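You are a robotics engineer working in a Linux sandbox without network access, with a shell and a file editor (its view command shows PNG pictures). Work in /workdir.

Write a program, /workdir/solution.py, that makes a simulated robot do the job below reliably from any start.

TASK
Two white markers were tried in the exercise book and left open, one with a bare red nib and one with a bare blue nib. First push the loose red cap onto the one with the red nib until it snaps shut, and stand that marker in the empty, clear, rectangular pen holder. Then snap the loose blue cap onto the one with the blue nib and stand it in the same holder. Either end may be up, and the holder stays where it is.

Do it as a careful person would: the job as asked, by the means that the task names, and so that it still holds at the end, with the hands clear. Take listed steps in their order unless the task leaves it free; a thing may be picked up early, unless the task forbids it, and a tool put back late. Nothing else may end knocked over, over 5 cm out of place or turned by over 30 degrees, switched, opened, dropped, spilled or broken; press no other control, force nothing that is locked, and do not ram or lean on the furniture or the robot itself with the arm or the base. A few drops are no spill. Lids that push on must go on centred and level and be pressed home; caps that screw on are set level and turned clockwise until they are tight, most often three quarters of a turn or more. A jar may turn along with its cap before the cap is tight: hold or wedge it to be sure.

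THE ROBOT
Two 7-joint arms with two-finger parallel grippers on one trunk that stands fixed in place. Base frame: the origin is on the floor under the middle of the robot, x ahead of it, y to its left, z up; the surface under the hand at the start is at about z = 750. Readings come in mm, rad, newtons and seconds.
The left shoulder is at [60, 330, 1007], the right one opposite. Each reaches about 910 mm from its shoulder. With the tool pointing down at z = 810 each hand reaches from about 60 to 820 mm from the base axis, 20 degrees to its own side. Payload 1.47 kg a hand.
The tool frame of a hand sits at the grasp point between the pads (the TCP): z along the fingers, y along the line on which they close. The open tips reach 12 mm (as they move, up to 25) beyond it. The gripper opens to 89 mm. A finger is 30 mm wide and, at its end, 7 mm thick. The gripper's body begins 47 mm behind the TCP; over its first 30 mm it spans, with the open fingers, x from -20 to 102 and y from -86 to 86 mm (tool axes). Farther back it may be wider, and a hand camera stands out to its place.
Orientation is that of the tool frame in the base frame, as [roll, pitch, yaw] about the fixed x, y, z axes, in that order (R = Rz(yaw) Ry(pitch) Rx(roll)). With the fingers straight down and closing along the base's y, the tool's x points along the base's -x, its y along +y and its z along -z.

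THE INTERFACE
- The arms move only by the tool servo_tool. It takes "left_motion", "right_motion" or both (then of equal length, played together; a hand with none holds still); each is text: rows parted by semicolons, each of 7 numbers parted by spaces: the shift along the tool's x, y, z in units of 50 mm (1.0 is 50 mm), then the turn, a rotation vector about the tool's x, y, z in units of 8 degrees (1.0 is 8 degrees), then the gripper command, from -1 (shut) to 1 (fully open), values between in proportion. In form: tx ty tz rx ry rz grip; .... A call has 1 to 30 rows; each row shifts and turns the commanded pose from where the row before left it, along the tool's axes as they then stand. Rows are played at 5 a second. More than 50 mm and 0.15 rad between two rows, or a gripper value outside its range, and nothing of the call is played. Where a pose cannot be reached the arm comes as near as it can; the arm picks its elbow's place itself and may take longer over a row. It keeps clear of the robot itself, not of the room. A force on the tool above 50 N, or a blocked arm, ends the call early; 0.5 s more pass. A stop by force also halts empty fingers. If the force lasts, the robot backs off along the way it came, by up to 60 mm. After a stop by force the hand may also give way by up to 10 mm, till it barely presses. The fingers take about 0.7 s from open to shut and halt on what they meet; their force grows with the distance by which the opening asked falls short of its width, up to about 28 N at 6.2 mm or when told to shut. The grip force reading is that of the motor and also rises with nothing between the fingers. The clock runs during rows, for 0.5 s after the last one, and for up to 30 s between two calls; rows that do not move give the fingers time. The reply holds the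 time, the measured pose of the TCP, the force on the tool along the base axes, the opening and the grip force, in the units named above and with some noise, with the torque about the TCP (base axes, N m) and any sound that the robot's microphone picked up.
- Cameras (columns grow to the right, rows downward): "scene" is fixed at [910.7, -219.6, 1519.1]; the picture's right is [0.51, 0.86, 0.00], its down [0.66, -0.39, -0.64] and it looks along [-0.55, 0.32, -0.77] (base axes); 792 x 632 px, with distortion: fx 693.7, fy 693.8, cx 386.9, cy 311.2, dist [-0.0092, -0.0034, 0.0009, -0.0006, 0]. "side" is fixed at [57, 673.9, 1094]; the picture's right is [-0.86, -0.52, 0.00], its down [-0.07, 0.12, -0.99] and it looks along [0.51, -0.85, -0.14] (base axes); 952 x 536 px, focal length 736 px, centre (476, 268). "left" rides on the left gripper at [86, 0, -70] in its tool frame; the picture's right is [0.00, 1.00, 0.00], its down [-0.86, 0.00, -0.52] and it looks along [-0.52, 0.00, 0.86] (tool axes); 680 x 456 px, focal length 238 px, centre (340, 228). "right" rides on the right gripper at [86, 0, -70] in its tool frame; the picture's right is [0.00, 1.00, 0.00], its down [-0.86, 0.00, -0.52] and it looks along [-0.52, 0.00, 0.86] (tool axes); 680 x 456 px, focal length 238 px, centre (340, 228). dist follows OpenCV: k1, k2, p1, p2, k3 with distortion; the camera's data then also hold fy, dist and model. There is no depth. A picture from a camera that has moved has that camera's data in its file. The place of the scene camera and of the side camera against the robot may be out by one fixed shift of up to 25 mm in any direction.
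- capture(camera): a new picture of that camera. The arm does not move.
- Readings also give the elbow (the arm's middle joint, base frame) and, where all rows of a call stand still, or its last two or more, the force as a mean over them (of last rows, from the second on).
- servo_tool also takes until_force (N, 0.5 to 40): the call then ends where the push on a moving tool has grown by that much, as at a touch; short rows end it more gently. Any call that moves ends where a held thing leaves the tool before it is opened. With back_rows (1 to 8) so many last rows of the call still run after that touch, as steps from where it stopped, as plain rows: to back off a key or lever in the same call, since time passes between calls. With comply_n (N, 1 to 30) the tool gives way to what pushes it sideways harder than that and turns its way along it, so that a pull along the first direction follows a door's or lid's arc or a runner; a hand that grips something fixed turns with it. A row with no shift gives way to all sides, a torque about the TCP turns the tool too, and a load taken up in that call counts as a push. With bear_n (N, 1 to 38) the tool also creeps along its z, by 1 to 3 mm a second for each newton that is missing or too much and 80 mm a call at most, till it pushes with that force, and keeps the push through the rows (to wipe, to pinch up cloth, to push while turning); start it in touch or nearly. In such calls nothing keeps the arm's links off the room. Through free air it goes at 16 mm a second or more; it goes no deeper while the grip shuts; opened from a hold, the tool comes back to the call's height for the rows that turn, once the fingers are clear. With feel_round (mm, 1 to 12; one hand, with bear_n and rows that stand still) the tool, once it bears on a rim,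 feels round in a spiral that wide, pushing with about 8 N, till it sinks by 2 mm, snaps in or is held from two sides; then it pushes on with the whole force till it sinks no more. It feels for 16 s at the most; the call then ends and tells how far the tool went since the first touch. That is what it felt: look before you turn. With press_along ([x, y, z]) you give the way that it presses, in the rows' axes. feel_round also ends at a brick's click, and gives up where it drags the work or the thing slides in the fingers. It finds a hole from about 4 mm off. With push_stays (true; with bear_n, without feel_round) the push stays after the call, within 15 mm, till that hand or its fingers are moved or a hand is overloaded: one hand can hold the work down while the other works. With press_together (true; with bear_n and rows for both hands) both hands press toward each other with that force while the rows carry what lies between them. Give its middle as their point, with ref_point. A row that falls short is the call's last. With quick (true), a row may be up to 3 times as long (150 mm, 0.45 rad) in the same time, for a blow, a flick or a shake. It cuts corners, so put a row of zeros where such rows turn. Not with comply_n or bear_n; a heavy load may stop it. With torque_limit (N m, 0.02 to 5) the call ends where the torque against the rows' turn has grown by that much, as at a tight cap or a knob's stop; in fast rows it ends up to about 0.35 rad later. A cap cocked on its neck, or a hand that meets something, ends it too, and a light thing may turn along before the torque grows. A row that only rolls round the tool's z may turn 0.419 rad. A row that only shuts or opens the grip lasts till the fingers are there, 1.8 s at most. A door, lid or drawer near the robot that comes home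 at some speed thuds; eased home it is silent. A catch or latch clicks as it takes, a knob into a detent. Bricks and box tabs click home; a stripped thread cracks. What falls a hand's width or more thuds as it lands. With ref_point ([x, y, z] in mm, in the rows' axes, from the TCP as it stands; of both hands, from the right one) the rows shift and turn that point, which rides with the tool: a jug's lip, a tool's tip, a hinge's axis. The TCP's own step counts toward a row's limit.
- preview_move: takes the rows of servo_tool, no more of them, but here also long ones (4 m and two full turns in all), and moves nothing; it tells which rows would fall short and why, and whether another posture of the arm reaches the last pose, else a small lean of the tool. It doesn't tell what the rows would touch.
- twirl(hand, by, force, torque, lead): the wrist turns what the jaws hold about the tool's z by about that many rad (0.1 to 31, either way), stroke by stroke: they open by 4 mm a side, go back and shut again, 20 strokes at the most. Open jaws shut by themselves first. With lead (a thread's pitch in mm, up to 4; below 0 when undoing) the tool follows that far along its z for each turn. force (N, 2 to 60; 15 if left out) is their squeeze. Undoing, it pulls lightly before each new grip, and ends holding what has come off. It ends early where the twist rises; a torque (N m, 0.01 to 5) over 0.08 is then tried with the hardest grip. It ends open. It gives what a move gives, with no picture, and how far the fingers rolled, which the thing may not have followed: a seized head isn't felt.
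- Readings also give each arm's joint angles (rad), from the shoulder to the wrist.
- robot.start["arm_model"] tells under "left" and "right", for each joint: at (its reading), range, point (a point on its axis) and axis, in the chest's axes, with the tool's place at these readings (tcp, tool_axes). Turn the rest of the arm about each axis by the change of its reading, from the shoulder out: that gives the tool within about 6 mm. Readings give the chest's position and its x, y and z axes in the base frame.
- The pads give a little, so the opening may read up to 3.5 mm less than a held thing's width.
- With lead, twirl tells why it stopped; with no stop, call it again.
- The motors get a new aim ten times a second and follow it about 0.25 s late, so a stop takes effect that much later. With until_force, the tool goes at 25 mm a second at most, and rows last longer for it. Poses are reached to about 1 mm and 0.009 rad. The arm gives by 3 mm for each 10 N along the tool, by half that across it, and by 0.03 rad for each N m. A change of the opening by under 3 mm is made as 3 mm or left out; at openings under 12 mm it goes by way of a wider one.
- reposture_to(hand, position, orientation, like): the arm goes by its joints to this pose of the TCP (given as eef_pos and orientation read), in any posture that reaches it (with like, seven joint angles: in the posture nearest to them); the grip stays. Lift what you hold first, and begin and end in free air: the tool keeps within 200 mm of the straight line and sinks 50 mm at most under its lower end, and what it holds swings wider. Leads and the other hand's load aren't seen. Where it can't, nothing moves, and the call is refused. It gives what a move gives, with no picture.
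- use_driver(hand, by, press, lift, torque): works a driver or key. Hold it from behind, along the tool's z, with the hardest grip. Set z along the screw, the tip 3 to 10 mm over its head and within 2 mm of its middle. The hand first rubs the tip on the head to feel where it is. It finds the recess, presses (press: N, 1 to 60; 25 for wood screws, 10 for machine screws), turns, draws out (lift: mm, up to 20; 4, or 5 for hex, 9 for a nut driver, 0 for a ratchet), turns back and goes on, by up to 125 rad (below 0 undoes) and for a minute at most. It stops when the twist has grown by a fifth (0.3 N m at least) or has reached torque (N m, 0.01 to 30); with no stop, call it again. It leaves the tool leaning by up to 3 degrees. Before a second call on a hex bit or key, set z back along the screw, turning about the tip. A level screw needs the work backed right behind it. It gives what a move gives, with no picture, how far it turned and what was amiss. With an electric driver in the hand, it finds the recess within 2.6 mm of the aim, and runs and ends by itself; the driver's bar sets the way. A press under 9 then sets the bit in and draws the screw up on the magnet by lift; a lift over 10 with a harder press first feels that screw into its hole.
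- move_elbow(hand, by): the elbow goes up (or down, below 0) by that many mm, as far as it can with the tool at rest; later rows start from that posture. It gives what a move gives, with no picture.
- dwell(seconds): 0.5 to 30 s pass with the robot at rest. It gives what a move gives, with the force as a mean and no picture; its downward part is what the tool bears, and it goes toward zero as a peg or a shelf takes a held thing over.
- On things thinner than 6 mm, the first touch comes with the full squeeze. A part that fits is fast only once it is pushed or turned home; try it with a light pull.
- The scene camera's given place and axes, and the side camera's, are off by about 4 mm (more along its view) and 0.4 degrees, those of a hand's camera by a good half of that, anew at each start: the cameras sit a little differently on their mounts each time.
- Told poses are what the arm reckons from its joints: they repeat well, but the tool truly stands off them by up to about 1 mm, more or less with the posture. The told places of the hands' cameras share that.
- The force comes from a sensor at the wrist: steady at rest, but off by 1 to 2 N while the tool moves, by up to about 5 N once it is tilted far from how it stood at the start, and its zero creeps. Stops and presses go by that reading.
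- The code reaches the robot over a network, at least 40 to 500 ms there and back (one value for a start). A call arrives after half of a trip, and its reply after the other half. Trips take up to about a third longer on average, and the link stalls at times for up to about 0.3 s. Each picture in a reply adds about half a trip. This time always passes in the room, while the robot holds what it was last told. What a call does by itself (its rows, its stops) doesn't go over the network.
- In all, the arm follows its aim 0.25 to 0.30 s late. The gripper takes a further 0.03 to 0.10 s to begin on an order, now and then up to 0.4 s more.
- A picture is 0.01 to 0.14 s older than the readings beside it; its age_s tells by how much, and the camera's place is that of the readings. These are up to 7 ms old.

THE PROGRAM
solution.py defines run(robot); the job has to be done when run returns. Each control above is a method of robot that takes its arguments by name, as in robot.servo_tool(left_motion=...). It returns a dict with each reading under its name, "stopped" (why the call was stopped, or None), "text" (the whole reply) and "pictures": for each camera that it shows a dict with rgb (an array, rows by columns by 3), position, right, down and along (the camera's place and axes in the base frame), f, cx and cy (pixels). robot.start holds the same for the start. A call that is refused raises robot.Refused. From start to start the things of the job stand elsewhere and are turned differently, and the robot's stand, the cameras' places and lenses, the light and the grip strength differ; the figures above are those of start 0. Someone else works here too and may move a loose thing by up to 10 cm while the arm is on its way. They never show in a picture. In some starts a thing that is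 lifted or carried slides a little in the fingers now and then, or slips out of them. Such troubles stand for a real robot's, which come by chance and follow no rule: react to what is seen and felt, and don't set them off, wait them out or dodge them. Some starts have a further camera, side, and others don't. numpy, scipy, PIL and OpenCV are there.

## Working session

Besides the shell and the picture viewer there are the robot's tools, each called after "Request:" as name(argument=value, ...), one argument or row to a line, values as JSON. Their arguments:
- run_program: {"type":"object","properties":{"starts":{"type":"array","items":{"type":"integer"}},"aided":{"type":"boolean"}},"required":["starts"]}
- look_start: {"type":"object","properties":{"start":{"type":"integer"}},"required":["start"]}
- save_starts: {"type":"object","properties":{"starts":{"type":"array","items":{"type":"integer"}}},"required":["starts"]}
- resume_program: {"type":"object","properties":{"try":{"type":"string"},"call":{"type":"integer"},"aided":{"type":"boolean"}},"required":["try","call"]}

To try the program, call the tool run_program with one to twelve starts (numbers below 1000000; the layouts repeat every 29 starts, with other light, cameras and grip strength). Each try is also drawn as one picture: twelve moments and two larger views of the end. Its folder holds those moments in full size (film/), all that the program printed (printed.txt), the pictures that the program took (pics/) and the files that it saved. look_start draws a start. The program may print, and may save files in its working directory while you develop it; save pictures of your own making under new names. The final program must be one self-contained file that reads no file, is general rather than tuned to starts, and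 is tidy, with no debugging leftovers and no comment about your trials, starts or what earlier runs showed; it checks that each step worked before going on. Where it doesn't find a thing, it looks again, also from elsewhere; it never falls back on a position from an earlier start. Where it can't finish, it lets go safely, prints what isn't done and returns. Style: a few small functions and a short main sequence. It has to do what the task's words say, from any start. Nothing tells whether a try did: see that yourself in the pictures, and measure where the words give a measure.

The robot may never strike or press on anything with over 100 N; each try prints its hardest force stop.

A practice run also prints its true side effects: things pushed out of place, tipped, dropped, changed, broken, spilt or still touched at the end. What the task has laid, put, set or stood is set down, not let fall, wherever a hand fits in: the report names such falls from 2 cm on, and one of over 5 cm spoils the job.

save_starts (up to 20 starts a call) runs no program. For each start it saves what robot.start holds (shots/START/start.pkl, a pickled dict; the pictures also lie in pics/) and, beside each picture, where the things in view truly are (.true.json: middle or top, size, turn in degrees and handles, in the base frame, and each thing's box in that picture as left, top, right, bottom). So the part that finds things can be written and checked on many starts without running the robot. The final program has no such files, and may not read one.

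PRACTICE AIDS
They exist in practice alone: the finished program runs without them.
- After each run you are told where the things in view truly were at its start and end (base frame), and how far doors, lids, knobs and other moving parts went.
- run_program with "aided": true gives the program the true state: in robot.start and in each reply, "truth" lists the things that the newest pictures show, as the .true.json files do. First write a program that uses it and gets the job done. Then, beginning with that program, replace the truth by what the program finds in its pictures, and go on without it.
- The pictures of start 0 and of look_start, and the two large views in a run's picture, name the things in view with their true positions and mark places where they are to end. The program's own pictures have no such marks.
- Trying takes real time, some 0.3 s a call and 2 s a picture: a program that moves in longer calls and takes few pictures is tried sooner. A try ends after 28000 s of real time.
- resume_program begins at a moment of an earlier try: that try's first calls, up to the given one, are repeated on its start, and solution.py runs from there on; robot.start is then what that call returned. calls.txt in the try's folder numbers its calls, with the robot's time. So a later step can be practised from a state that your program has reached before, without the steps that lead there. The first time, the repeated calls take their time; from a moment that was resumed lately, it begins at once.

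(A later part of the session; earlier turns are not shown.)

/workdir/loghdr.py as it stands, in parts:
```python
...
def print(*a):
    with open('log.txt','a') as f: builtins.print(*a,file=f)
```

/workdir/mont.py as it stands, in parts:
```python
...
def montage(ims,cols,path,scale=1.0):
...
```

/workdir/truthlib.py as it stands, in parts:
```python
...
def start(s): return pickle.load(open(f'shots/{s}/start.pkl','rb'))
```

Request:
run_program(
  starts=[8,22,1,5,25,28],
  aided=true,
)

```text
start 8: the program ran to its end; ended at 89 s after 49 calls; force stops 0; side effects: none; picture: runs/011_start8/film.png
truly, at the start (base frame, mm): red whiteboard marker middle [570.0, -141.0, 758.0], turned 117.0 degrees; pen holder middle [499.0, 57.0, 801.0], turned 151.0 degrees; blue big-tank marker middle [483.0, -70.0, 759.0], turned 86.0 degrees; blue big-tank marker cap middle [480.0, 169.0, 769.0], turned -90.0 degrees; red whiteboard marker cap middle [600.0, 200.0, 768.0], turned -90.0 degrees
truly, at the end (base frame, mm): red whiteboard marker middle [568.0, -191.0, 758.0], turned -99.0 degrees; pen holder middle [511.0, 73.0, 801.0], turned 162.0 degrees; blue big-tank marker middle [486.0, -121.0, 759.0], turned -4.0 degrees; blue big-tank marker cap middle [519.0, 194.0, 759.0], turned -106.0 degrees; red whiteboard marker cap middle [580.0, 242.0, 757.0], turned -84.0 degrees; scale tare key middle [723.0, 335.0, 766.0], slid to -0.0 (shut 0.0, open 2.0); scale power key middle [738.0, 446.0, 766.0], slid to -0.0 (shut 0.0, open 2.0); exercise book's right page middle [807.0, -40.0, 754.0], its own corners [[694.0, 15.0, 752.0], [711.0, -121.0, 754.0], [920.0, -95.0, 753.0], [902.0, 42.0, 752.0]], 100% lying open; exercise book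 middle [807.0, -41.0, 752.0], turned -83.0 degrees; desk scale middle [806.0, 379.0, 759.0], turned -98.0 degrees
truly, parts that move: right desk drawer slides from 0 (shut) to 320 (open) mm: 0 at the start, 0 to 0 on the way, 0 at the end; exercise book cover turns from 180 (shut) to 0 (open) degrees: 0 at the start, 0 to 0 on the way, 0 at the end; scale tare key slides from 0 (shut) to 2 (open) mm: -0 at the start, -0 to -0 on the way, -0 at the end; scale power key slides from 0 (shut) to 2 (open) mm: -0 at the start, -0 to -0 on the way, -0 at the end; thumb stick turns from 0 (shut) to 20 (open) degrees: 0 at the start, 0 to 0 on the way, 0 at the end

start 22: the program ran to its end; ended at 86 s after 49 calls; force stops 0; side effects: none; picture: runs/011_start22/film.png
truly, at the start (base frame, mm): red whiteboard marker middle [570.0, -141.0, 758.0], turned 117.0 degrees; pen holder middle [407.0, 37.0, 801.0], turned -64.0 degrees; blue big-tank marker middle [483.0, -70.0, 759.0], turned 86.0 degrees; blue big-tank marker cap middle [480.0, 169.0, 769.0], turned -90.0 degrees; red whiteboard marker cap middle [600.0, 200.0, 768.0], turned -90.0 degrees
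truly, at the end (base frame, mm): red whiteboard marker middle [568.0, -204.0, 758.0], turned -99.0 degrees; pen holder middle [407.0, 37.0, 801.0], turned -64.0 degrees; blue big-tank marker middle [483.0, -111.0, 759.0], turned -2.0 degrees; blue big-tank marker cap middle [464.0, 211.0, 759.0], turned -108.0 degrees; red whiteboard marker cap middle [650.0, 240.0, 757.0], turned -97.0 degrees; scale tare key middle [723.0, 335.0, 766.0], slid to -0.0 (shut 0.0, open 2.0); scale power key middle [738.0, 446.0, 766.0], slid to -0.0 (shut 0.0, open 2.0); exercise book's right page middle [807.0, -40.0, 754.0], its own corners [[694.0, 15.0, 752.0], [711.0, -121.0, 754.0], [920.0, -95.0, 753.0], [902.0, 42.0, 752.0]], 100% lying open; exercise book middle [807.0, -41.0, 752.0], turned -83.0 degrees; desk scale middle [806.0, 379.0, 759.0], turned -98.0 degrees
truly, parts that move: right desk drawer slides from 0 (shut) to 320 (open) mm: 0 at the start, 0 to 0 on the way, 0 at the end; exercise book cover turns from 180 (shut) to 0 (open) degrees: 0 at the start, 0 to 0 on the way, 0 at the end; scale tare key slides from 0 (shut) to 2 (open) mm: -0 at the start, -0 to -0 on the way, -0 at the end; scale power key slides from 0 (shut) to 2 (open) mm: -0 at the start, -0 to -0 on the way, -0 at the end; thumb stick turns from 0 (shut) to 20 (open) degrees: 0 at the start, 0 to 0 on the way, 0 at the end

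start 1: the program ran to its end; ended at 86 s after 49 calls; force stops 0; side effects: blue board marker/cap on the floor; blue board marker/cap was dropped, not set down; red board marker/cap was dropped, not set down; picture: runs/011_start1/film.png
truly, at the start (base frame, mm): red whiteboard marker middle [520.0, -141.0, 758.0], turned 117.0 degrees; pen holder middle [568.0, 103.0, 801.0], turned 9.0 degrees; blue big-tank marker middle [433.0, -70.0, 759.0], turned 86.0 degrees; blue big-tank marker cap middle [430.0, 169.0, 769.0], turned -90.0 degrees; red whiteboard marker cap middle [550.0, 200.0, 768.0], turned -90.0 degrees
truly, at the end (base frame, mm): red whiteboard marker middle [519.0, -209.0, 758.0], turned -98.0 degrees; pen holder middle [568.0, 103.0, 801.0], turned 9.0 degrees; blue big-tank marker middle [438.0, -129.0, 759.0], turned -1.0 degrees; red whiteboard marker cap middle [446.0, 285.0, 757.0], turned -113.0 degrees; exercise book's right page middle [757.0, -40.0, 754.0], its own corners [[644.0, 15.0, 752.0], [661.0, -121.0, 754.0], [870.0, -95.0, 753.0], [852.0, 42.0, 752.0]], 100% lying open; exercise book middle [757.0, -41.0, 752.0], turned -83.0 degrees; exercise book's left page middle [739.0, 99.0, 754.0], its own corners [[627.0, 154.0, 753.0], [644.0, 17.0, 752.0], [852.0, 44.0, 752.0], [835.0, 180.0, 756.0]], 100% lying open; exercise book cover middle [740.0, 97.0, 752.0], turned to 0.0 degrees (shut 180.0, open 0.0)
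truly, parts that move: controller back button slides from 0 (shut) to 2 (open) mm: -0 at the start, -0 to -0 on the way, -0 at the end; exercise book cover turns from 180 (shut) to 0 (open) degrees: 0 at the start, 0 to 0 on the way, 0 at the end; scale tare key slides from 0 (shut) to 2 (open) mm: -0 at the start, -0 to -0 on the way, -0 at the end; scale power key slides from 0 (shut) to 2 (open) mm: -0 at the start, -0 to -0 on the way, -0 at the end; thumb stick turns from 0 (shut) to 20 (open) degrees: 0 at the start, 0 to 0 on the way, 0 at the end

start 5: the program ran to its end; ended at 92 s after 49 calls; force stops 0; side effects: red board marker was dropped, not set down; blue board marker was dropped, not set down; red board marker/cap was dropped, not set down; blue board marker/cap was dropped, not set down; picture: runs/011_start5/film.png
truly, at the start (base frame, mm): red whiteboard marker middle [570.0, -241.0, 758.0], turned 117.0 degrees; pen holder middle [611.0, 17.0, 801.0], turned -6.0 degrees; blue big-tank marker middle [483.0, -170.0, 759.0], turned 86.0 degrees; blue big-tank marker cap middle [480.0, 69.0, 769.0], turned -90.0 degrees; red whiteboard marker cap middle [600.0, 100.0, 768.0], turned -90.0 degrees
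truly, at the end (base frame, mm): red whiteboard marker middle [572.0, -299.0, 758.0], turned -97.0 degrees; pen holder middle [611.0, 17.0, 801.0], turned -6.0 degrees; blue big-tank marker middle [483.0, -239.0, 759.0], turned 0.0 degrees; red whiteboard marker cap middle [587.0, 178.0, 757.0], turned -169.0 degrees; blue big-tank marker cap middle [501.0, 108.0, 759.0], turned -108.0 degrees; scale tare key middle [723.0, 235.0, 766.0], slid to -0.0 (shut 0.0, open 2.0); scale power key middle [738.0, 346.0, 766.0], slid to -0.0 (shut 0.0, open 2.0); exercise book's right page middle [807.0, -140.0, 754.0], its own corners [[694.0, -85.0, 752.0], [711.0, -221.0, 754.0], [920.0, -195.0, 753.0], [902.0, -58.0, 752.0]], 100% lying open; exercise book middle [807.0, -141.0, 752.0], turned -83.0 degrees; desk scale middle [806.0, 279.0, 759.0], turned -98.0 degrees
truly, parts that move: right desk drawer slides from 0 (shut) to 320 (open) mm: 0 at the start, 0 to 0 on the way, 0 at the end; exercise book cover turns from 180 (shut) to 0 (open) degrees: 0 at the start, 0 to 0 on the way, 0 at the end; scale tare key slides from 0 (shut) to 2 (open) mm: -0 at the start, -0 to -0 on the way, -0 at the end; scale power key slides from 0 (shut) to 2 (open) mm: -0 at the start, -0 to -0 on the way, -0 at the end; left desk drawer slides from 0 (shut) to 320 (open) mm: 0 at the start, 0 to 0 on the way, 0 at the end; thumb stick turns from 0 (shut) to 20 (open) degrees: 0 at the start, 0 to 0 on the way, 0 at the end

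start 25: the program ran to its end; ended at 89 s after 49 calls; force stops 0; side effects: blue board marker/cap was dropped, not set down; red board marker/cap was dropped, not set down; picture: runs/011_start25/film.png
truly, at the start (base frame, mm): red whiteboard marker middle [570.0, -191.0, 758.0], turned 117.0 degrees; pen holder middle [452.0, 4.0, 801.0], turned -166.0 degrees; blue big-tank marker middle [483.0, -120.0, 759.0], turned 86.0 degrees; blue big-tank marker cap middle [480.0, 119.0, 769.0], turned -90.0 degrees; red whiteboard marker cap middle [600.0, 150.0, 768.0], turned -90.0 degrees
truly, at the end (base frame, mm): red whiteboard marker middle [574.0, -263.0, 758.0], turned -95.0 degrees; pen holder middle [452.0, 4.0, 801.0], turned -166.0 degrees; blue big-tank marker middle [481.0, -188.0, 759.0], turned -1.0 degrees; red whiteboard marker cap middle [460.0, 285.0, 757.0], turned 73.0 degrees; blue big-tank marker cap middle [442.0, 196.0, 760.0], turned -158.0 degrees; scale tare key middle [723.0, 285.0, 766.0], slid to -0.0 (shut 0.0, open 2.0); exercise book's right page middle [807.0, -90.0, 754.0], its own corners [[694.0, -35.0, 752.0], [711.0, -171.0, 754.0], [920.0, -145.0, 753.0], [902.0, -8.0, 752.0]], 100% lying open; exercise book middle [807.0, -91.0, 752.0], turned -83.0 degrees; desk scale middle [806.0, 329.0, 759.0], turned -98.0 degrees
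truly, parts that move: right desk drawer slides from 0 (shut) to 320 (open) mm: 0 at the start, 0 to 0 on the way, 0 at the end; exercise book cover turns from 180 (shut) to 0 (open) degrees: 0 at the start, 0 to 0 on the way, 0 at the end; scale tare key slides from 0 (shut) to 2 (open) mm: -0 at the start, -0 to -0 on the way, -0 at the end; scale power key slides from 0 (shut) to 2 (open) mm: -0 at the start, -0 to -0 on the way, -0 at the end; thumb stick turns from 0 (shut) to 20 (open) degrees: 0 at the start, 0 to 0 on the way, 0 at the end

start 28: the program ran to its end; ended at 105 s after 49 calls; force stops 0; side effects: red board marker/cap was dropped, not set down; blue board marker/cap was dropped, not set down; picture: runs/011_start28/film.png
truly, at the start (base frame, mm): red whiteboard marker middle [570.0, -191.0, 758.0], turned 117.0 degrees; pen holder middle [422.0, 11.0, 801.0], turned -158.0 degrees; blue big-tank marker middle [483.0, -120.0, 759.0], turned 86.0 degrees; blue big-tank marker cap middle [480.0, 119.0, 769.0], turned -90.0 degrees; red whiteboard marker cap middle [600.0, 150.0, 768.0], turned -90.0 degrees; scale tare key middle [723.0, 285.0, 766.0], slid to -0.0 (shut 0.0, open 2.0)
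truly, at the end (base frame, mm): red whiteboard marker middle [568.0, -256.0, 758.0], turned -99.0 degrees; pen holder middle [422.0, 11.0, 801.0], turned -158.0 degrees; blue big-tank marker middle [480.0, -177.0, 759.0], turned 179.0 degrees; blue big-tank marker cap middle [410.0, 321.0, 759.0], turned 19.0 degrees; red whiteboard marker cap middle [600.0, 197.0, 768.0], turned -87.0 degrees; scale tare key middle [723.0, 285.0, 766.0], slid to -0.0 (shut 0.0, open 2.0); scale power key middle [738.0, 396.0, 766.0], slid to -0.0 (shut 0.0, open 2.0); exercise book's right page middle [807.0, -90.0, 754.0], its own corners [[694.0, -35.0, 752.0], [711.0, -171.0, 754.0], [920.0, -145.0, 753.0], [902.0, -8.0, 752.0]], 100% lying open; exercise book middle [807.0, -91.0, 752.0], turned -83.0 degrees; desk scale middle [806.0, 329.0, 759.0], turned -98.0 degrees
truly, parts that move: scale tare key slides from 0 (shut) to 2 (open) mm: -0 at the start, -0 to -0 on the way, -0 at the end; right desk drawer slides from 0 (shut) to 320 (open) mm: 0 at the start, 0 to 0 on the way, 0 at the end; exercise book cover turns from 180 (shut) to 0 (open) degrees: 0 at the start, 0 to 0 on the way, 0 at the end; scale power key slides from 0 (shut) to 2 (open) mm: -0 at the start, -0 to -0 on the way, -0 at the end; thumb stick turns from 0 (shut) to 20 (open) degrees: 0 at the start, 0 to 0 on the way, 0 at the end
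```

```bash
cd /workdir; ls; cat aided.py; cat kin.py; cat truthlib.py mont.py loghdr.py
```

```text
aided.py
aidlib.py
exp.py
explib.py
grid.py
kin.py
loghdr.py
mont.py
pics
runs
shots
solution.py
start0
truthlib.py
v
import numpy as np, cv2, pickle, itertools
from scipy.spatial.transform import Rotation as Rot
np.set_printoptions(precision=1,suppress=True,linewidth=160)
UP=np.array([0,0,1.]); DESK=750.
def unit(v): v=np.asarray(v,float); return v/np.linalg.norm(v)
def heading(d): return np.array([np.cos(np.radians(d)),np.sin(np.radians(d)),0])
def wrap(d): return (d+180)%360-180
def posture(yaw,tilt=0,roll=0): return Rot.from_euler('ZXY',[yaw,180+roll,tilt],degrees=True).as_matrix()
class Stop(Exception): pass
class Hand:
    def __init__(s,robot,state,side):
        s.robot,s.state,s.side=robot,state,side; s.grip=1.
        s.shoulder=np.array(state['arm_model'][side]['point'][0])+state['chest position']
    def read(s,k): return np.array(s.state[s.side+'_'+k],float)
    @property
    def pos(s): return s.read('eef_pos')
    @property
    def rot(s): return Rot.from_euler('xyz',s.read('orientation')).as_matrix()
    def bearing(s,p): d=p-s.shoulder; return np.degrees(np.arctan2(d[1],d[0]))
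    def play(s,rows,**o):
        for i in range(0,len(rows),30):
            r=s.robot.servo_tool(**{s.side+'_motion':';'.join(' '.join('%.5f'%v for v in [*row,s.grip]) for row in rows[i:i+30])},**o)
            s.state.update(r); s.heard=r.get('heard','')
            extra=[l for l in r['text'].split('\n') if not l.startswith(('left','right','chest','clock'))]
            if extra or r['stopped']: print('  !',s.side,r['clock'],s.pos,r['stopped'],extra,s.read('opening'))
            if r['stopped']:
                if 'until_force' in o and 'left' not in r['stopped'].replace('left hand',''): return r['stopped']
                raise Stop(r['stopped'])
    def move(s,p,R=None,step=30,still=0,**o):
        p0,R0=s.pos,s.rot; R=R0 if R is None else R; p=np.asarray(p,float)
        yaw=lambda M:np.degrees(np.arctan2(M[0,1],-M[1,1]))
        near=s.bearing(p0)+np.degrees(s.read('joint angles')[6])*(1 if s.side=='left' else -1)
        y0=near+wrap(yaw(R0)-near); y1=s.bearing(p)+wrap(yaw(R)-s.bearing(p))
        A=posture(y0).T@R0; rv=Rot.from_matrix(A.T@posture(y1).T@R).as_rotvec()
        n=int(np.ceil(max(np.linalg.norm(p-p0)/step,(abs(np.radians(y1-y0))+np.linalg.norm(rv))/0.14,1)))
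        Rs=[posture(y0+(y1-y0)*t)@A@Rot.from_rotvec(rv*t).as_matrix() for t in np.linspace(0,1,n+1)]
        rows=[[*(a.T@(p-p0)/n/50),*(Rot.from_matrix(a.T@b).as_rotvec(degrees=True)/8)] for a,b in zip(Rs,Rs[1:])]
        r=s.play(rows+[[0]*6]*still,**o)
        if not o and step>5 and (np.linalg.norm(s.pos-p)>3 or Rot.from_matrix(s.rot.T@R).magnitude()>0.03): print('  short',s.side,p,s.pos,s.read('joint angles'))
        return r
    def jaws(s,mm): s.grip=np.clip(mm/44.5-1,-1,1); s.play([[0]*6])
    def look(s,name=None,cam=None):
        r=s.robot.capture(camera=cam or s.side)
        for t in r.get('truth',[]):
            s.state['T'][t['name']]=t
        pic=r['pictures'][cam or s.side]
        if name: pickle.dump(dict(pic=pic,T=dict(s.state['T']),read={k:v for k,v in s.state.items() if k.startswith(('left','right'))}),open(name+'.pkl','wb'))
        return pic
def hand_points(w):
    boxes=[(-15,15,w/2,w/2+7,15,25),(-15,15,w/2,w/2+14,-15,15),(-15,15,w/2,w/2+32,-32,-15),(-12,12,w/2,w/2+53,-62,-34),(-22,22,0,52,-70,-47),(-38,38,0,52,-160,-70),(-58,-35,0,21,-124,-84),(68,104,0,15,-98,-65)]
    P=np.vstack([np.stack(np.meshgrid(*[np.linspace(a,b,int((b-a)/12)+2) for a,b in zip(B[::2],B[1::2])]),-1).reshape(-1,3) for B in boxes])
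    return np.vstack([P,P*[1,-1,1]])
def clearance(P,holder,others):
    c,yaw=holder; q=(P-c)@np.column_stack([heading(yaw),heading(yaw+90),UP])
    d=np.linalg.norm(np.maximum(np.column_stack([abs(q[:,0])-42,abs(q[:,1])-27.5,P[:,2]-852]),0),axis=1).min()
    for a,b,r in others:
        t=np.clip((P-a)@(b-a)/((b-a)@(b-a)),0,1); d=min(d,np.linalg.norm(P-a-t[:,None]*(b-a),axis=1).min()-r)
    return d
N={'red':'red whiteboard marker','blue':'blue big-tank marker'}; YAW={'red':171.5,'blue':86}; LEN={'red':141,'blue':120}; CAP={'red':36,'blue':39}
def run(robot):
    st=dict(robot.start); st['T']={t['name']:t for t in st['truth']}; T=st['T']
    L,R=Hand(robot,st,'left'),Hand(robot,st,'right'); seen={}
    def report(tag,full=False):
        for n,t in T.items():
            if n=='pen holder' or n.replace(' cap','') in N.values():
                v=(t['centre'],t['yaw'],t['tilt'])
                if n in seen and seen[n]!=v: print('   ',tag,n[:4],n[-6:],*v)
                seen[n]=v
    hol=lambda:(np.array(T['pen holder']['centre']),T['pen holder']['yaw'])
    def others(skip):
        o=[]
        for c,n in N.items():
            if n!=skip: p=np.array(T[n]['centre']); a=heading(YAW[c])*(LEN[c]/2-5) if T[n]['tilt']>60 else UP*70; o.append((p-a,p+a,9))
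            if n+' cap'!=skip and n+' cap' in T: p=np.array(T[n+' cap']['centre']); o.append((p-UP*12,p+UP*12,9))
        return o
    try:
        report('start')
        R.move([560,-170,1000],posture(180)); L.move([560,170,1000],posture(170+0*180) if 0 else posture(-175))
        R.look('s_r'); L.look('s_l'); report('survey')
        for k,c in enumerate(N):
            L.move([520,250,1000],posture(0)); R.move([500,-280,1000])
            m=np.array(T[N[c]]['centre']); R.move([m[0],m[1],900],posture(YAW[c])); R.look(c+'_hm'); R.look(cam='scene'); report('hover marker')
            m2=np.array(T[N[c]]['centre'])
            if np.linalg.norm(m2-m)>5: print('MOVED marker'); R.look('moved'); return
            best=None; H=hand_points(32)
            for tilt,sh,roll in itertools.product((0,10,20),(0,-10,-20,10),(0,-7,7)):
                Q=posture(YAW[c],tilt,roll); g=m+heading(YAW[c])*(LEN[c]/2-60+sh); p=g-Q[:,2]*18
                p[2]+=DESK+2-(p+H@Q.T)[:,2].min()
                s=min(clearance(p+H@Q.T,hol(),others(N[c])),12)-tilt*.1-abs(sh)*.05-abs(roll)*.3
                if best is None or s>best[0]: best=(s,tilt,sh,roll,p,Q)
            print(c,'marker grasp',np.array(best[:4])); _,mt,_,_,p,Q=best
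            R.jaws(32); R.move(p+UP*110,Q); R.move(p+UP*30); R.look(c+'_lm'); R.look(cam='scene'); report('low marker')
            if np.linalg.norm(np.array(T[N[c]]['centre'])-m)>5: print('MOVED marker low'); return
            R.move(p,Q,step=12); R.jaws(0); print('  grip',R.read('opening'),R.read('finger_force'))
            nib=R.rot.T@(m+heading(YAW[c])*LEN[c]/2-R.pos); ax=R.rot.T@heading(YAW[c])
            R.move(p+UP*170); R.look(c+'_um'); R.move([520,-220,950],posture(90,90+mt)); R.look(c+'_wm')
            q=np.array(T[N[c]+' cap']['centre']); L.move([q[0],q[1],930],posture(0)); L.look(c+'_hc'); L.look(cam='scene'); report('hover cap')
            q2=np.array(T[N[c]+' cap']['centre'])
            if np.linalg.norm(q2-q)>5: print('MOVED cap')
            q=q2; best=None
            for yaw,tilt in itertools.product(range(-165,135,15),(0,-15,-30)):
                Q=posture(yaw,tilt); p=np.array([q[0],q[1],DESK+17+5*np.tan(np.radians(-tilt))])-Q[:,2]*25
                s=min(clearance(p+H@Q.T,hol(),others(N[c]+' cap')),15)+tilt*.15-abs(yaw-30)*.01
                if best is None or s>best[0]: best=(s,yaw,tilt,p,Q)
            print(c,'cap grasp',np.array(best[:3])); _,_,ct,p,Q=best
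            L.jaws(32); L.move(p+UP*120,Q); L.move(p+UP*35); L.look(c+'_lc'); L.look(cam='scene'); report('low cap')
            if np.linalg.norm(np.array(T[N[c]+' cap']['centre'])-q)>5: print('MOVED cap low'); return
            L.move(p,Q,step=12); L.jaws(0); print('  grip',L.read('opening'),L.read('finger_force'))
            mouth=L.rot.T@(np.array([q[0],q[1],DESK])-L.pos); cax=L.rot.T@-UP
            L.move(p+UP*160); L.look(c+'_uc'); L.move([540,150,1070],posture(90,ct))
            meet=np.array([520,-20,1000.]); Q=posture(90,90+mt); Q=Rot.align_vectors([UP],[Q@ax])[0].as_matrix()@Q
            R.move(meet-Q@nib,Q); Q=posture(90,ct); L.move(meet+UP*25-Q@mouth,Q); L.move(meet+UP*15-Q@mouth,Q,still=1)
            L.look(cam='scene'); L.look(cam='side') if 'side' in robot.start['pictures'] else 0; R.look(c+'_mr'); L.look(c+'_ml'); report('meet')
            tn=np.array(T[N[c]]['centre'])+UP*LEN[c]/2; tm=np.array(T[N[c]+' cap']['centre'])-UP*CAP[c]/2
            print('  in hand drift: nib',tn-(R.pos+R.rot@nib),'mouth',tm-(L.pos+L.rot@mouth))
            d=tn-tm; L.move(L.pos+[d[0],d[1],0],Q); z0=L.pos[2]+d[2]; f0=L.read('wrist_force')
            L.move(L.pos+UP*(d[2]-18),Q,step=8); log=[]
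            for i in range(40):
                L.play([[*(L.rot.T@-UP*1.5/50),0,0,0],[0]*6]); f=L.read('wrist_force')-f0
                depth=(R.pos+R.rot@nib)[2]-(L.pos+L.rot@mouth)[2]; log.append((round(depth,1),round(f[2],1)))
                if 'snap' in L.heard or depth>42 or f[2]>32: break
            print('  push',' '.join('%.0f:%.0f'%x for x in log)); print('SNAP',c,L.heard,max(x[1] for x in log))
            R.look(c+'_pr'); L.look(c+'_pl'); report('pushed')
            if 'snap' not in L.heard: return
            L.play([[*(L.rot.T@UP*f[2]/50),0,0,0],[0]*6]); print('  relaxed',L.read('wrist_force')-f0)
            R.jaws(45); R.move(R.pos+[0,-70,0]); R.look(c+'_or'); L.look(c+'_ol'); report('released'); R.move([480,-300,1000],posture(90))
            hc,hy=hol(); L.move([hc[0],hc[1],1050],posture(0,ct)); L.look(c+'_hh'); L.look(cam='scene'); report('over holder'); 
            if np.linalg.norm(hol()[0]-hc)>5: print('MOVED holder')
            hc,hy=hol(); sg=1-2*k; foot=mouth+cax*(LEN[c]-26)
            g=hc+heading(hy)*20*sg; g[2]=870; Q=posture(0,ct)
            L.move(g-Q@foot,Q); g[2]=772; L.move(g-Q@foot,Q,step=15); g[2]=740; L.move(g-Q@foot,Q,step=2,until_force=2)
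            g=L.pos+L.rot@foot; print('  foot at',g,L.read('wrist_force'))
            lean=Rot.from_rotvec(np.cross(UP,unit(heading(hy)*11*sg+heading(hy+90)*16))*np.radians(8)).as_matrix()
            Q=lean@L.rot; L.move(g+UP*1-Q@foot,Q,step=5); print('  leaned',L.read('wrist_force')); L.jaws(34); L.move(L.pos+UP*90); L.look(c+'_end'); L.look(cam='scene'); report('stood')
    except Stop as e:
        print('STOP',e); L.look('stop_l'); R.look('stop_r'); L.look(cam='scene'); report('after stop')
from explib import *; from truthlib import *
M=start(0)['arm_model']
def fk(h,q):
    m=M[h]; R=np.eye(3); t=np.zeros(3); P=[];A=[]
    for a0,a,p,ax in zip(m['at'],q,m['point'],m['axis']):
        p=np.array(p);ax=unit(ax); P.append(R@p+t);A.append(R@ax)
        Q=Rot.from_rotvec(ax*(a-a0)).as_matrix(); t=R@(p-Q@p)+t; R=R@Q
    return R@np.array(m['tcp'])+t+[0,0,1007],R@np.array(m['tool_axes']).T,np.array(P)+[0,0,1007],np.array(A)
def ik(h,q,p,R,n=60):
    q=np.array(q,float)
    for i in range(n):
        t,Q,P,A=fk(h,q); e=np.r_[(p-t)/300,Rot.from_matrix(R@Q.T).as_rotvec()]
        if np.linalg.norm(e)<1e-4: break
        e*=min(1,0.1/np.linalg.norm(e))
        J=np.vstack([np.cross(A,t-P).T/300,A.T]); q+=J.T@np.linalg.solve(J@J.T+1e-4*np.eye(6),e)
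    return q,np.linalg.norm(e)
def ori(yaw,tilt): return down(yaw)@Rot.from_rotvec([0,np.radians(tilt),0]).as_matrix()
if __name__=='__main__':
    print(fk('right',[0.962, 0.305, -0.717, 2.641, 2.382, 1.518, -2.82])[:2]); print(ori(60,90))
    for yaw in (30,60,90,110):
      for tilt in (45,70,90,105):
        q=[1.091, 0.253, -0.878, 2.032, 0.241, 0.965, -1.48]
        for s in np.linspace(0,1,20):
            q,e=ik('right',q,np.array([540,-200,900])*(1-s)+s*np.array([520,-30,930.]),ori(90+(yaw-90)*s,tilt*s))
        print(yaw,tilt,q,'%.3f'%e,fk('right',q)[2][[3,4]].round().ravel())
import json,glob,pickle
def truth(s):
    T={}
    for f in glob.glob(f'shots/{s}/pics/*.true.json'):
        for t in json.load(open(f))['things']: T[t['name']]=t
    return T
def start(s): return pickle.load(open(f'shots/{s}/start.pkl','rb'))
import numpy as np,cv2
def montage(ims,cols,path,scale=1.0):
    h=max(i.shape[0] for i in ims);w=max(i.shape[1] for i in ims)
    rows=(len(ims)+cols-1)//cols
    M=np.zeros((rows*h,cols*w,3),np.uint8)
    for k,i in enumerate(ims):
        M[(k//cols)*h:(k//cols)*h+i.shape[0],(k%cols)*w:(k%cols)*w+i.shape[1]]=i
    if scale!=1: M=cv2.resize(M,None,fx=scale,fy=scale,interpolation=cv2.INTER_AREA if scale<1 else cv2.INTER_CUBIC)
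    cv2.imwrite(path,M[:,:,::-1])
import builtins
def print(*a):
    with open('log.txt','a') as f: builtins.print(*a,file=f)
```

View /workdir/start0/pics/000_scene.png

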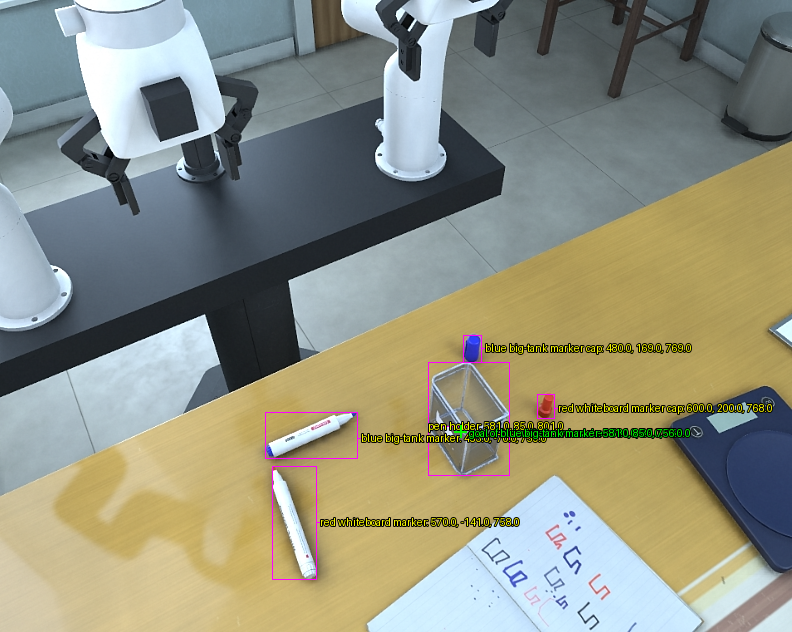

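```bash
cd /workdir; ls runs runs/010_start1; cat > m1.py <<'E'
import pickle,sys
from mont import *
d=sys.argv[1]; names=sys.argv[3:]
montage([pickle.load(open(f'{d}/{n}.pkl','rb'))['pic']['rgb'] for n in names],int(sys.argv[2]),'v/a.png')
E
python m1.py runs/010_start1 2 s_r s_l red_hm red_hc red_lm red_lc
```

```text
runs:
003_start19
004_start0
005_start0
006_start0
007_start0
008_start0
009_start0
010_start1
010_start13
010_start16
010_start17
010_start18
010_start19
010_start2
010_start3
010_start4
010_start5
010_start6
010_start7
011_start1
011_start22
011_start25
011_start28
011_start5
011_start8

runs/010_start1:
blue_end.pkl
blue_hc.pkl
blue_hh.pkl
blue_hm.pkl
blue_lc.pkl
blue_lm.pkl
blue_ml.pkl
blue_mr.pkl
blue_ol.pkl
blue_or.pkl
blue_pl.pkl
blue_pr.pkl
blue_uc.pkl
blue_um.pkl
blue_wm.pkl
calls.txt
film
film.png
log.txt
pics
printed.txt
red_end.pkl
red_hc.pkl
red_hh.pkl
red_hm.pkl
red_lc.pkl
red_lm.pkl
red_ml.pkl
red_mr.pkl
red_ol.pkl
red_or.pkl
red_pl.pkl
red_pr.pkl
red_uc.pkl
red_um.pkl
red_wm.pkl
s_l.pkl
s_r.pkl
solution.py
```

View /workdir/v/a.png

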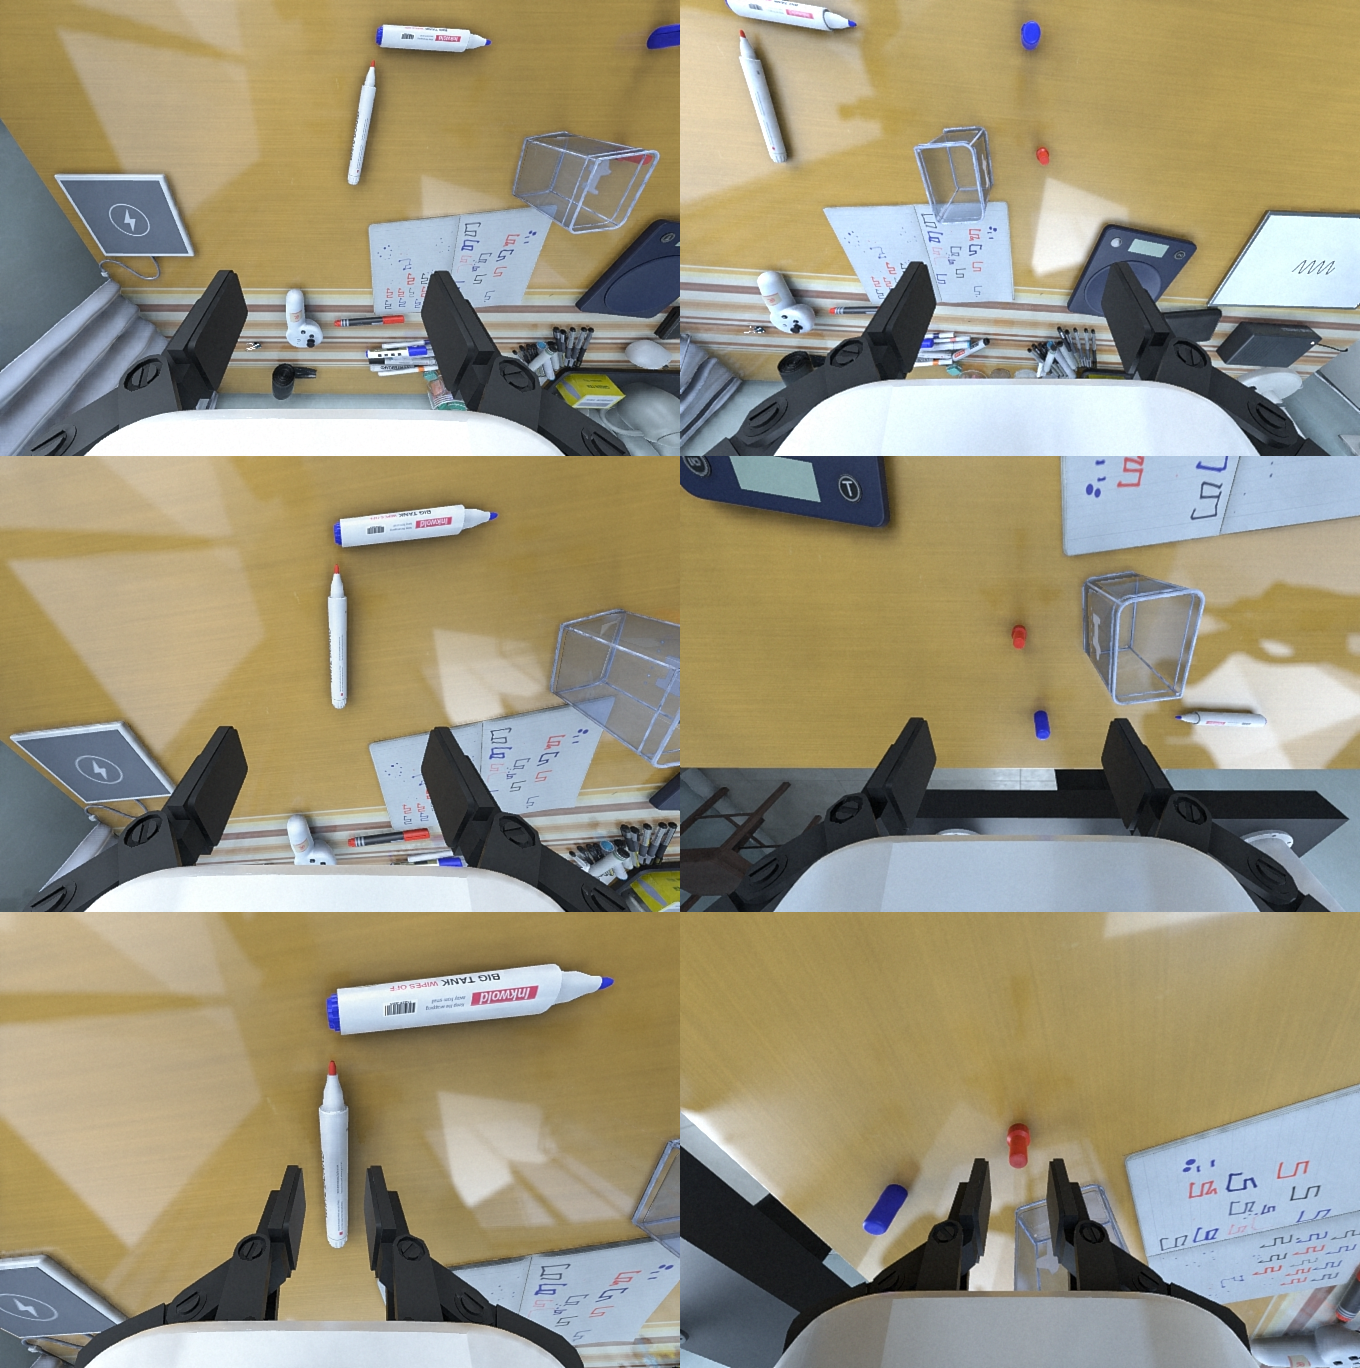

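```bash
cd /workdir; cat runs/010_start19/printed.txt; cat runs/010_start19/log.txt; tail -22 runs/010_start19/calls.txt | cut -c1-200; python - <<'E'
from truthlib import *
import pprint
s=start(0); pprint.pprint(s['arm_model'],width=200); print(s.keys()); print({k:v for k,v in s['pictures']['right'].items() if k!='rgb'})
E
```

```text
red marker grasp [12.  0.  0.  0.]
  grip 15.6 27.6
    hover cap red  marker [521.0, -202.0, 939.0] -90.0 6
red cap grasp [15. 30.  0.]
  grip 14.4 27.9
  ! left 43.4 [ 518.9  -19.1 1064.9] stopped in row 6 (left hand): the held thing left the tool; the commanded pose is now the measured one ['heard: thud, thud', 'stopped in row 6 (left hand): the held thing left the tool; the commanded pose is now the measured one'] 0.0
STOP stopped in row 6 (left hand): the held thing left the tool; the commanded pose is now the measured one
    after stop red  marker [519.0, -19.0, 928.0] -90.0 6
    after stop red  er cap [650.0, 151.0, 928.0] -90.0 0
17 21.7 s servo_tool
18 21.8 s capture
19 26.8 s servo_tool
20 26.8 s capture
21 28.7 s servo_tool
22 28.7 s capture
23 28.8 s capture
24 30.1 s servo_tool
25 31.5 s servo_tool
26 32.7 s servo_tool
27 32.8 s capture
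28 32.9 s capture
29 34.1 s servo_tool
30 35.3 s servo_tool
31 37.1 s servo_tool
32 37.2 s capture
33 39.5 s servo_tool
34 41.5 s servo_tool
35 43.4 s servo_tool
36 43.5 s capture
37 43.5 s capture
38 43.6 s capture
{'left': {'at': [1.11143, -0.62675, -0.43371, 2.09474, -0.24958, 1.62612, -2.40332],
          'axis': [[0.0, 0.0, -1.0], [0.8963, 0.4434, 0.0], [0.2601, -0.5257, -0.81], [0.6624, 0.7074, -0.2464], [-0.7384, 0.6721, -0.0555], [0.6731, 0.7395, 0.0002], [-0.0003, 0.0001, 1.0]],
          'point': [[60.0, 330.0, 0.0], [60.0, 330.0, 0.0], [-16.2, 484.0, 237.3], [20.7, 459.2, 265.3], [283.4, 246.0, 359.3], [283.4, 246.0, 359.3], [339.6, 194.8, 262.3]],
          'range': [[-3.05433, 3.05433], [-2.02458, 2.05949], [-3.05433, 3.05433], [-0.05236, 3.15905], [-3.05433, 3.05433], [-1.65806, 3.10669], [-3.05433, 3.05433]],
          'slides': [False, False, False, False, False, False, False],
          'tcp': [339.7, 194.8, 112.5],
          'tool_axes': [[-1.0, 0.0002, -0.0003], [0.0002, 1.0, -0.0001], [0.0003, -0.0001, -1.0]]},
 'right': {'at': [1.02102, -0.37176, -0.34627, 2.00887, -0.12374, 1.4851, -2.43404],
           'axis': [[0.0, 0.0, 1.0], [-0.8526, 0.5225, 0.0], [-0.1898, -0.3097, 0.9317], [-0.6368, 0.7611, 0.1233], [0.7572, 0.6475, -0.0858], [-0.6499, 0.76, 0.0002], [-0.0003, 0.0, -1.0]],
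           'point': [[60.0, -330.0, 0.0], [60.0, -330.0, 0.0], [4.4, -420.7, 273.0], [43.6, -390.8, 290.9], [314.2, -172.1, 338.2], [314.2, -172.1, 338.2], [372.0, -122.7, 241.2]],
           'range': [[-3.05433, 3.05433], [-2.02458, 2.05949], [-3.05433, 3.05433], [-0.05236, 3.15905], [-3.05433, 3.05433], [-1.65806, 3.10669], [-3.05433, 3.05433]],
           'slides': [False, False, False, False, False, False, False],
           'tcp': [371.9, -122.7, 91.4],
           'tool_axes': [[-1.0, 0.0001, 0.0003], [0.0001, 1.0, 0.0], [-0.0003, 0.0, -1.0]]}}
dict_keys(['stopped', 'text', 'clock', 'left_eef_pos', 'left_orientation', 'left_wrist_force', 'left_wrist_torque', 'left_opening', 'left_finger_force', 'left_joint angles', 'left_elbow', 'right_eef_pos', 'right_orientation', 'right_wrist_force', 'right_wrist_torque', 'right_opening', 'right_finger_force', 'right_joint angles', 'right_elbow', 'chest position', 'chest axes', 'pictures', 'arm_model'])
{'position': array([ 285.8, -122.5, 1168.4]), 'right': array([3.e-04, 1.e+00, 1.e-04]), 'down': array([ 8.574e-01, -3.000e-04,  5.146e-01]), 'along': array([ 0.5146, -0.    , -0.8574]), 'f': 237.5, 'cx': 340.0, 'cy': 228.0, 'age_s': 0.024}
```

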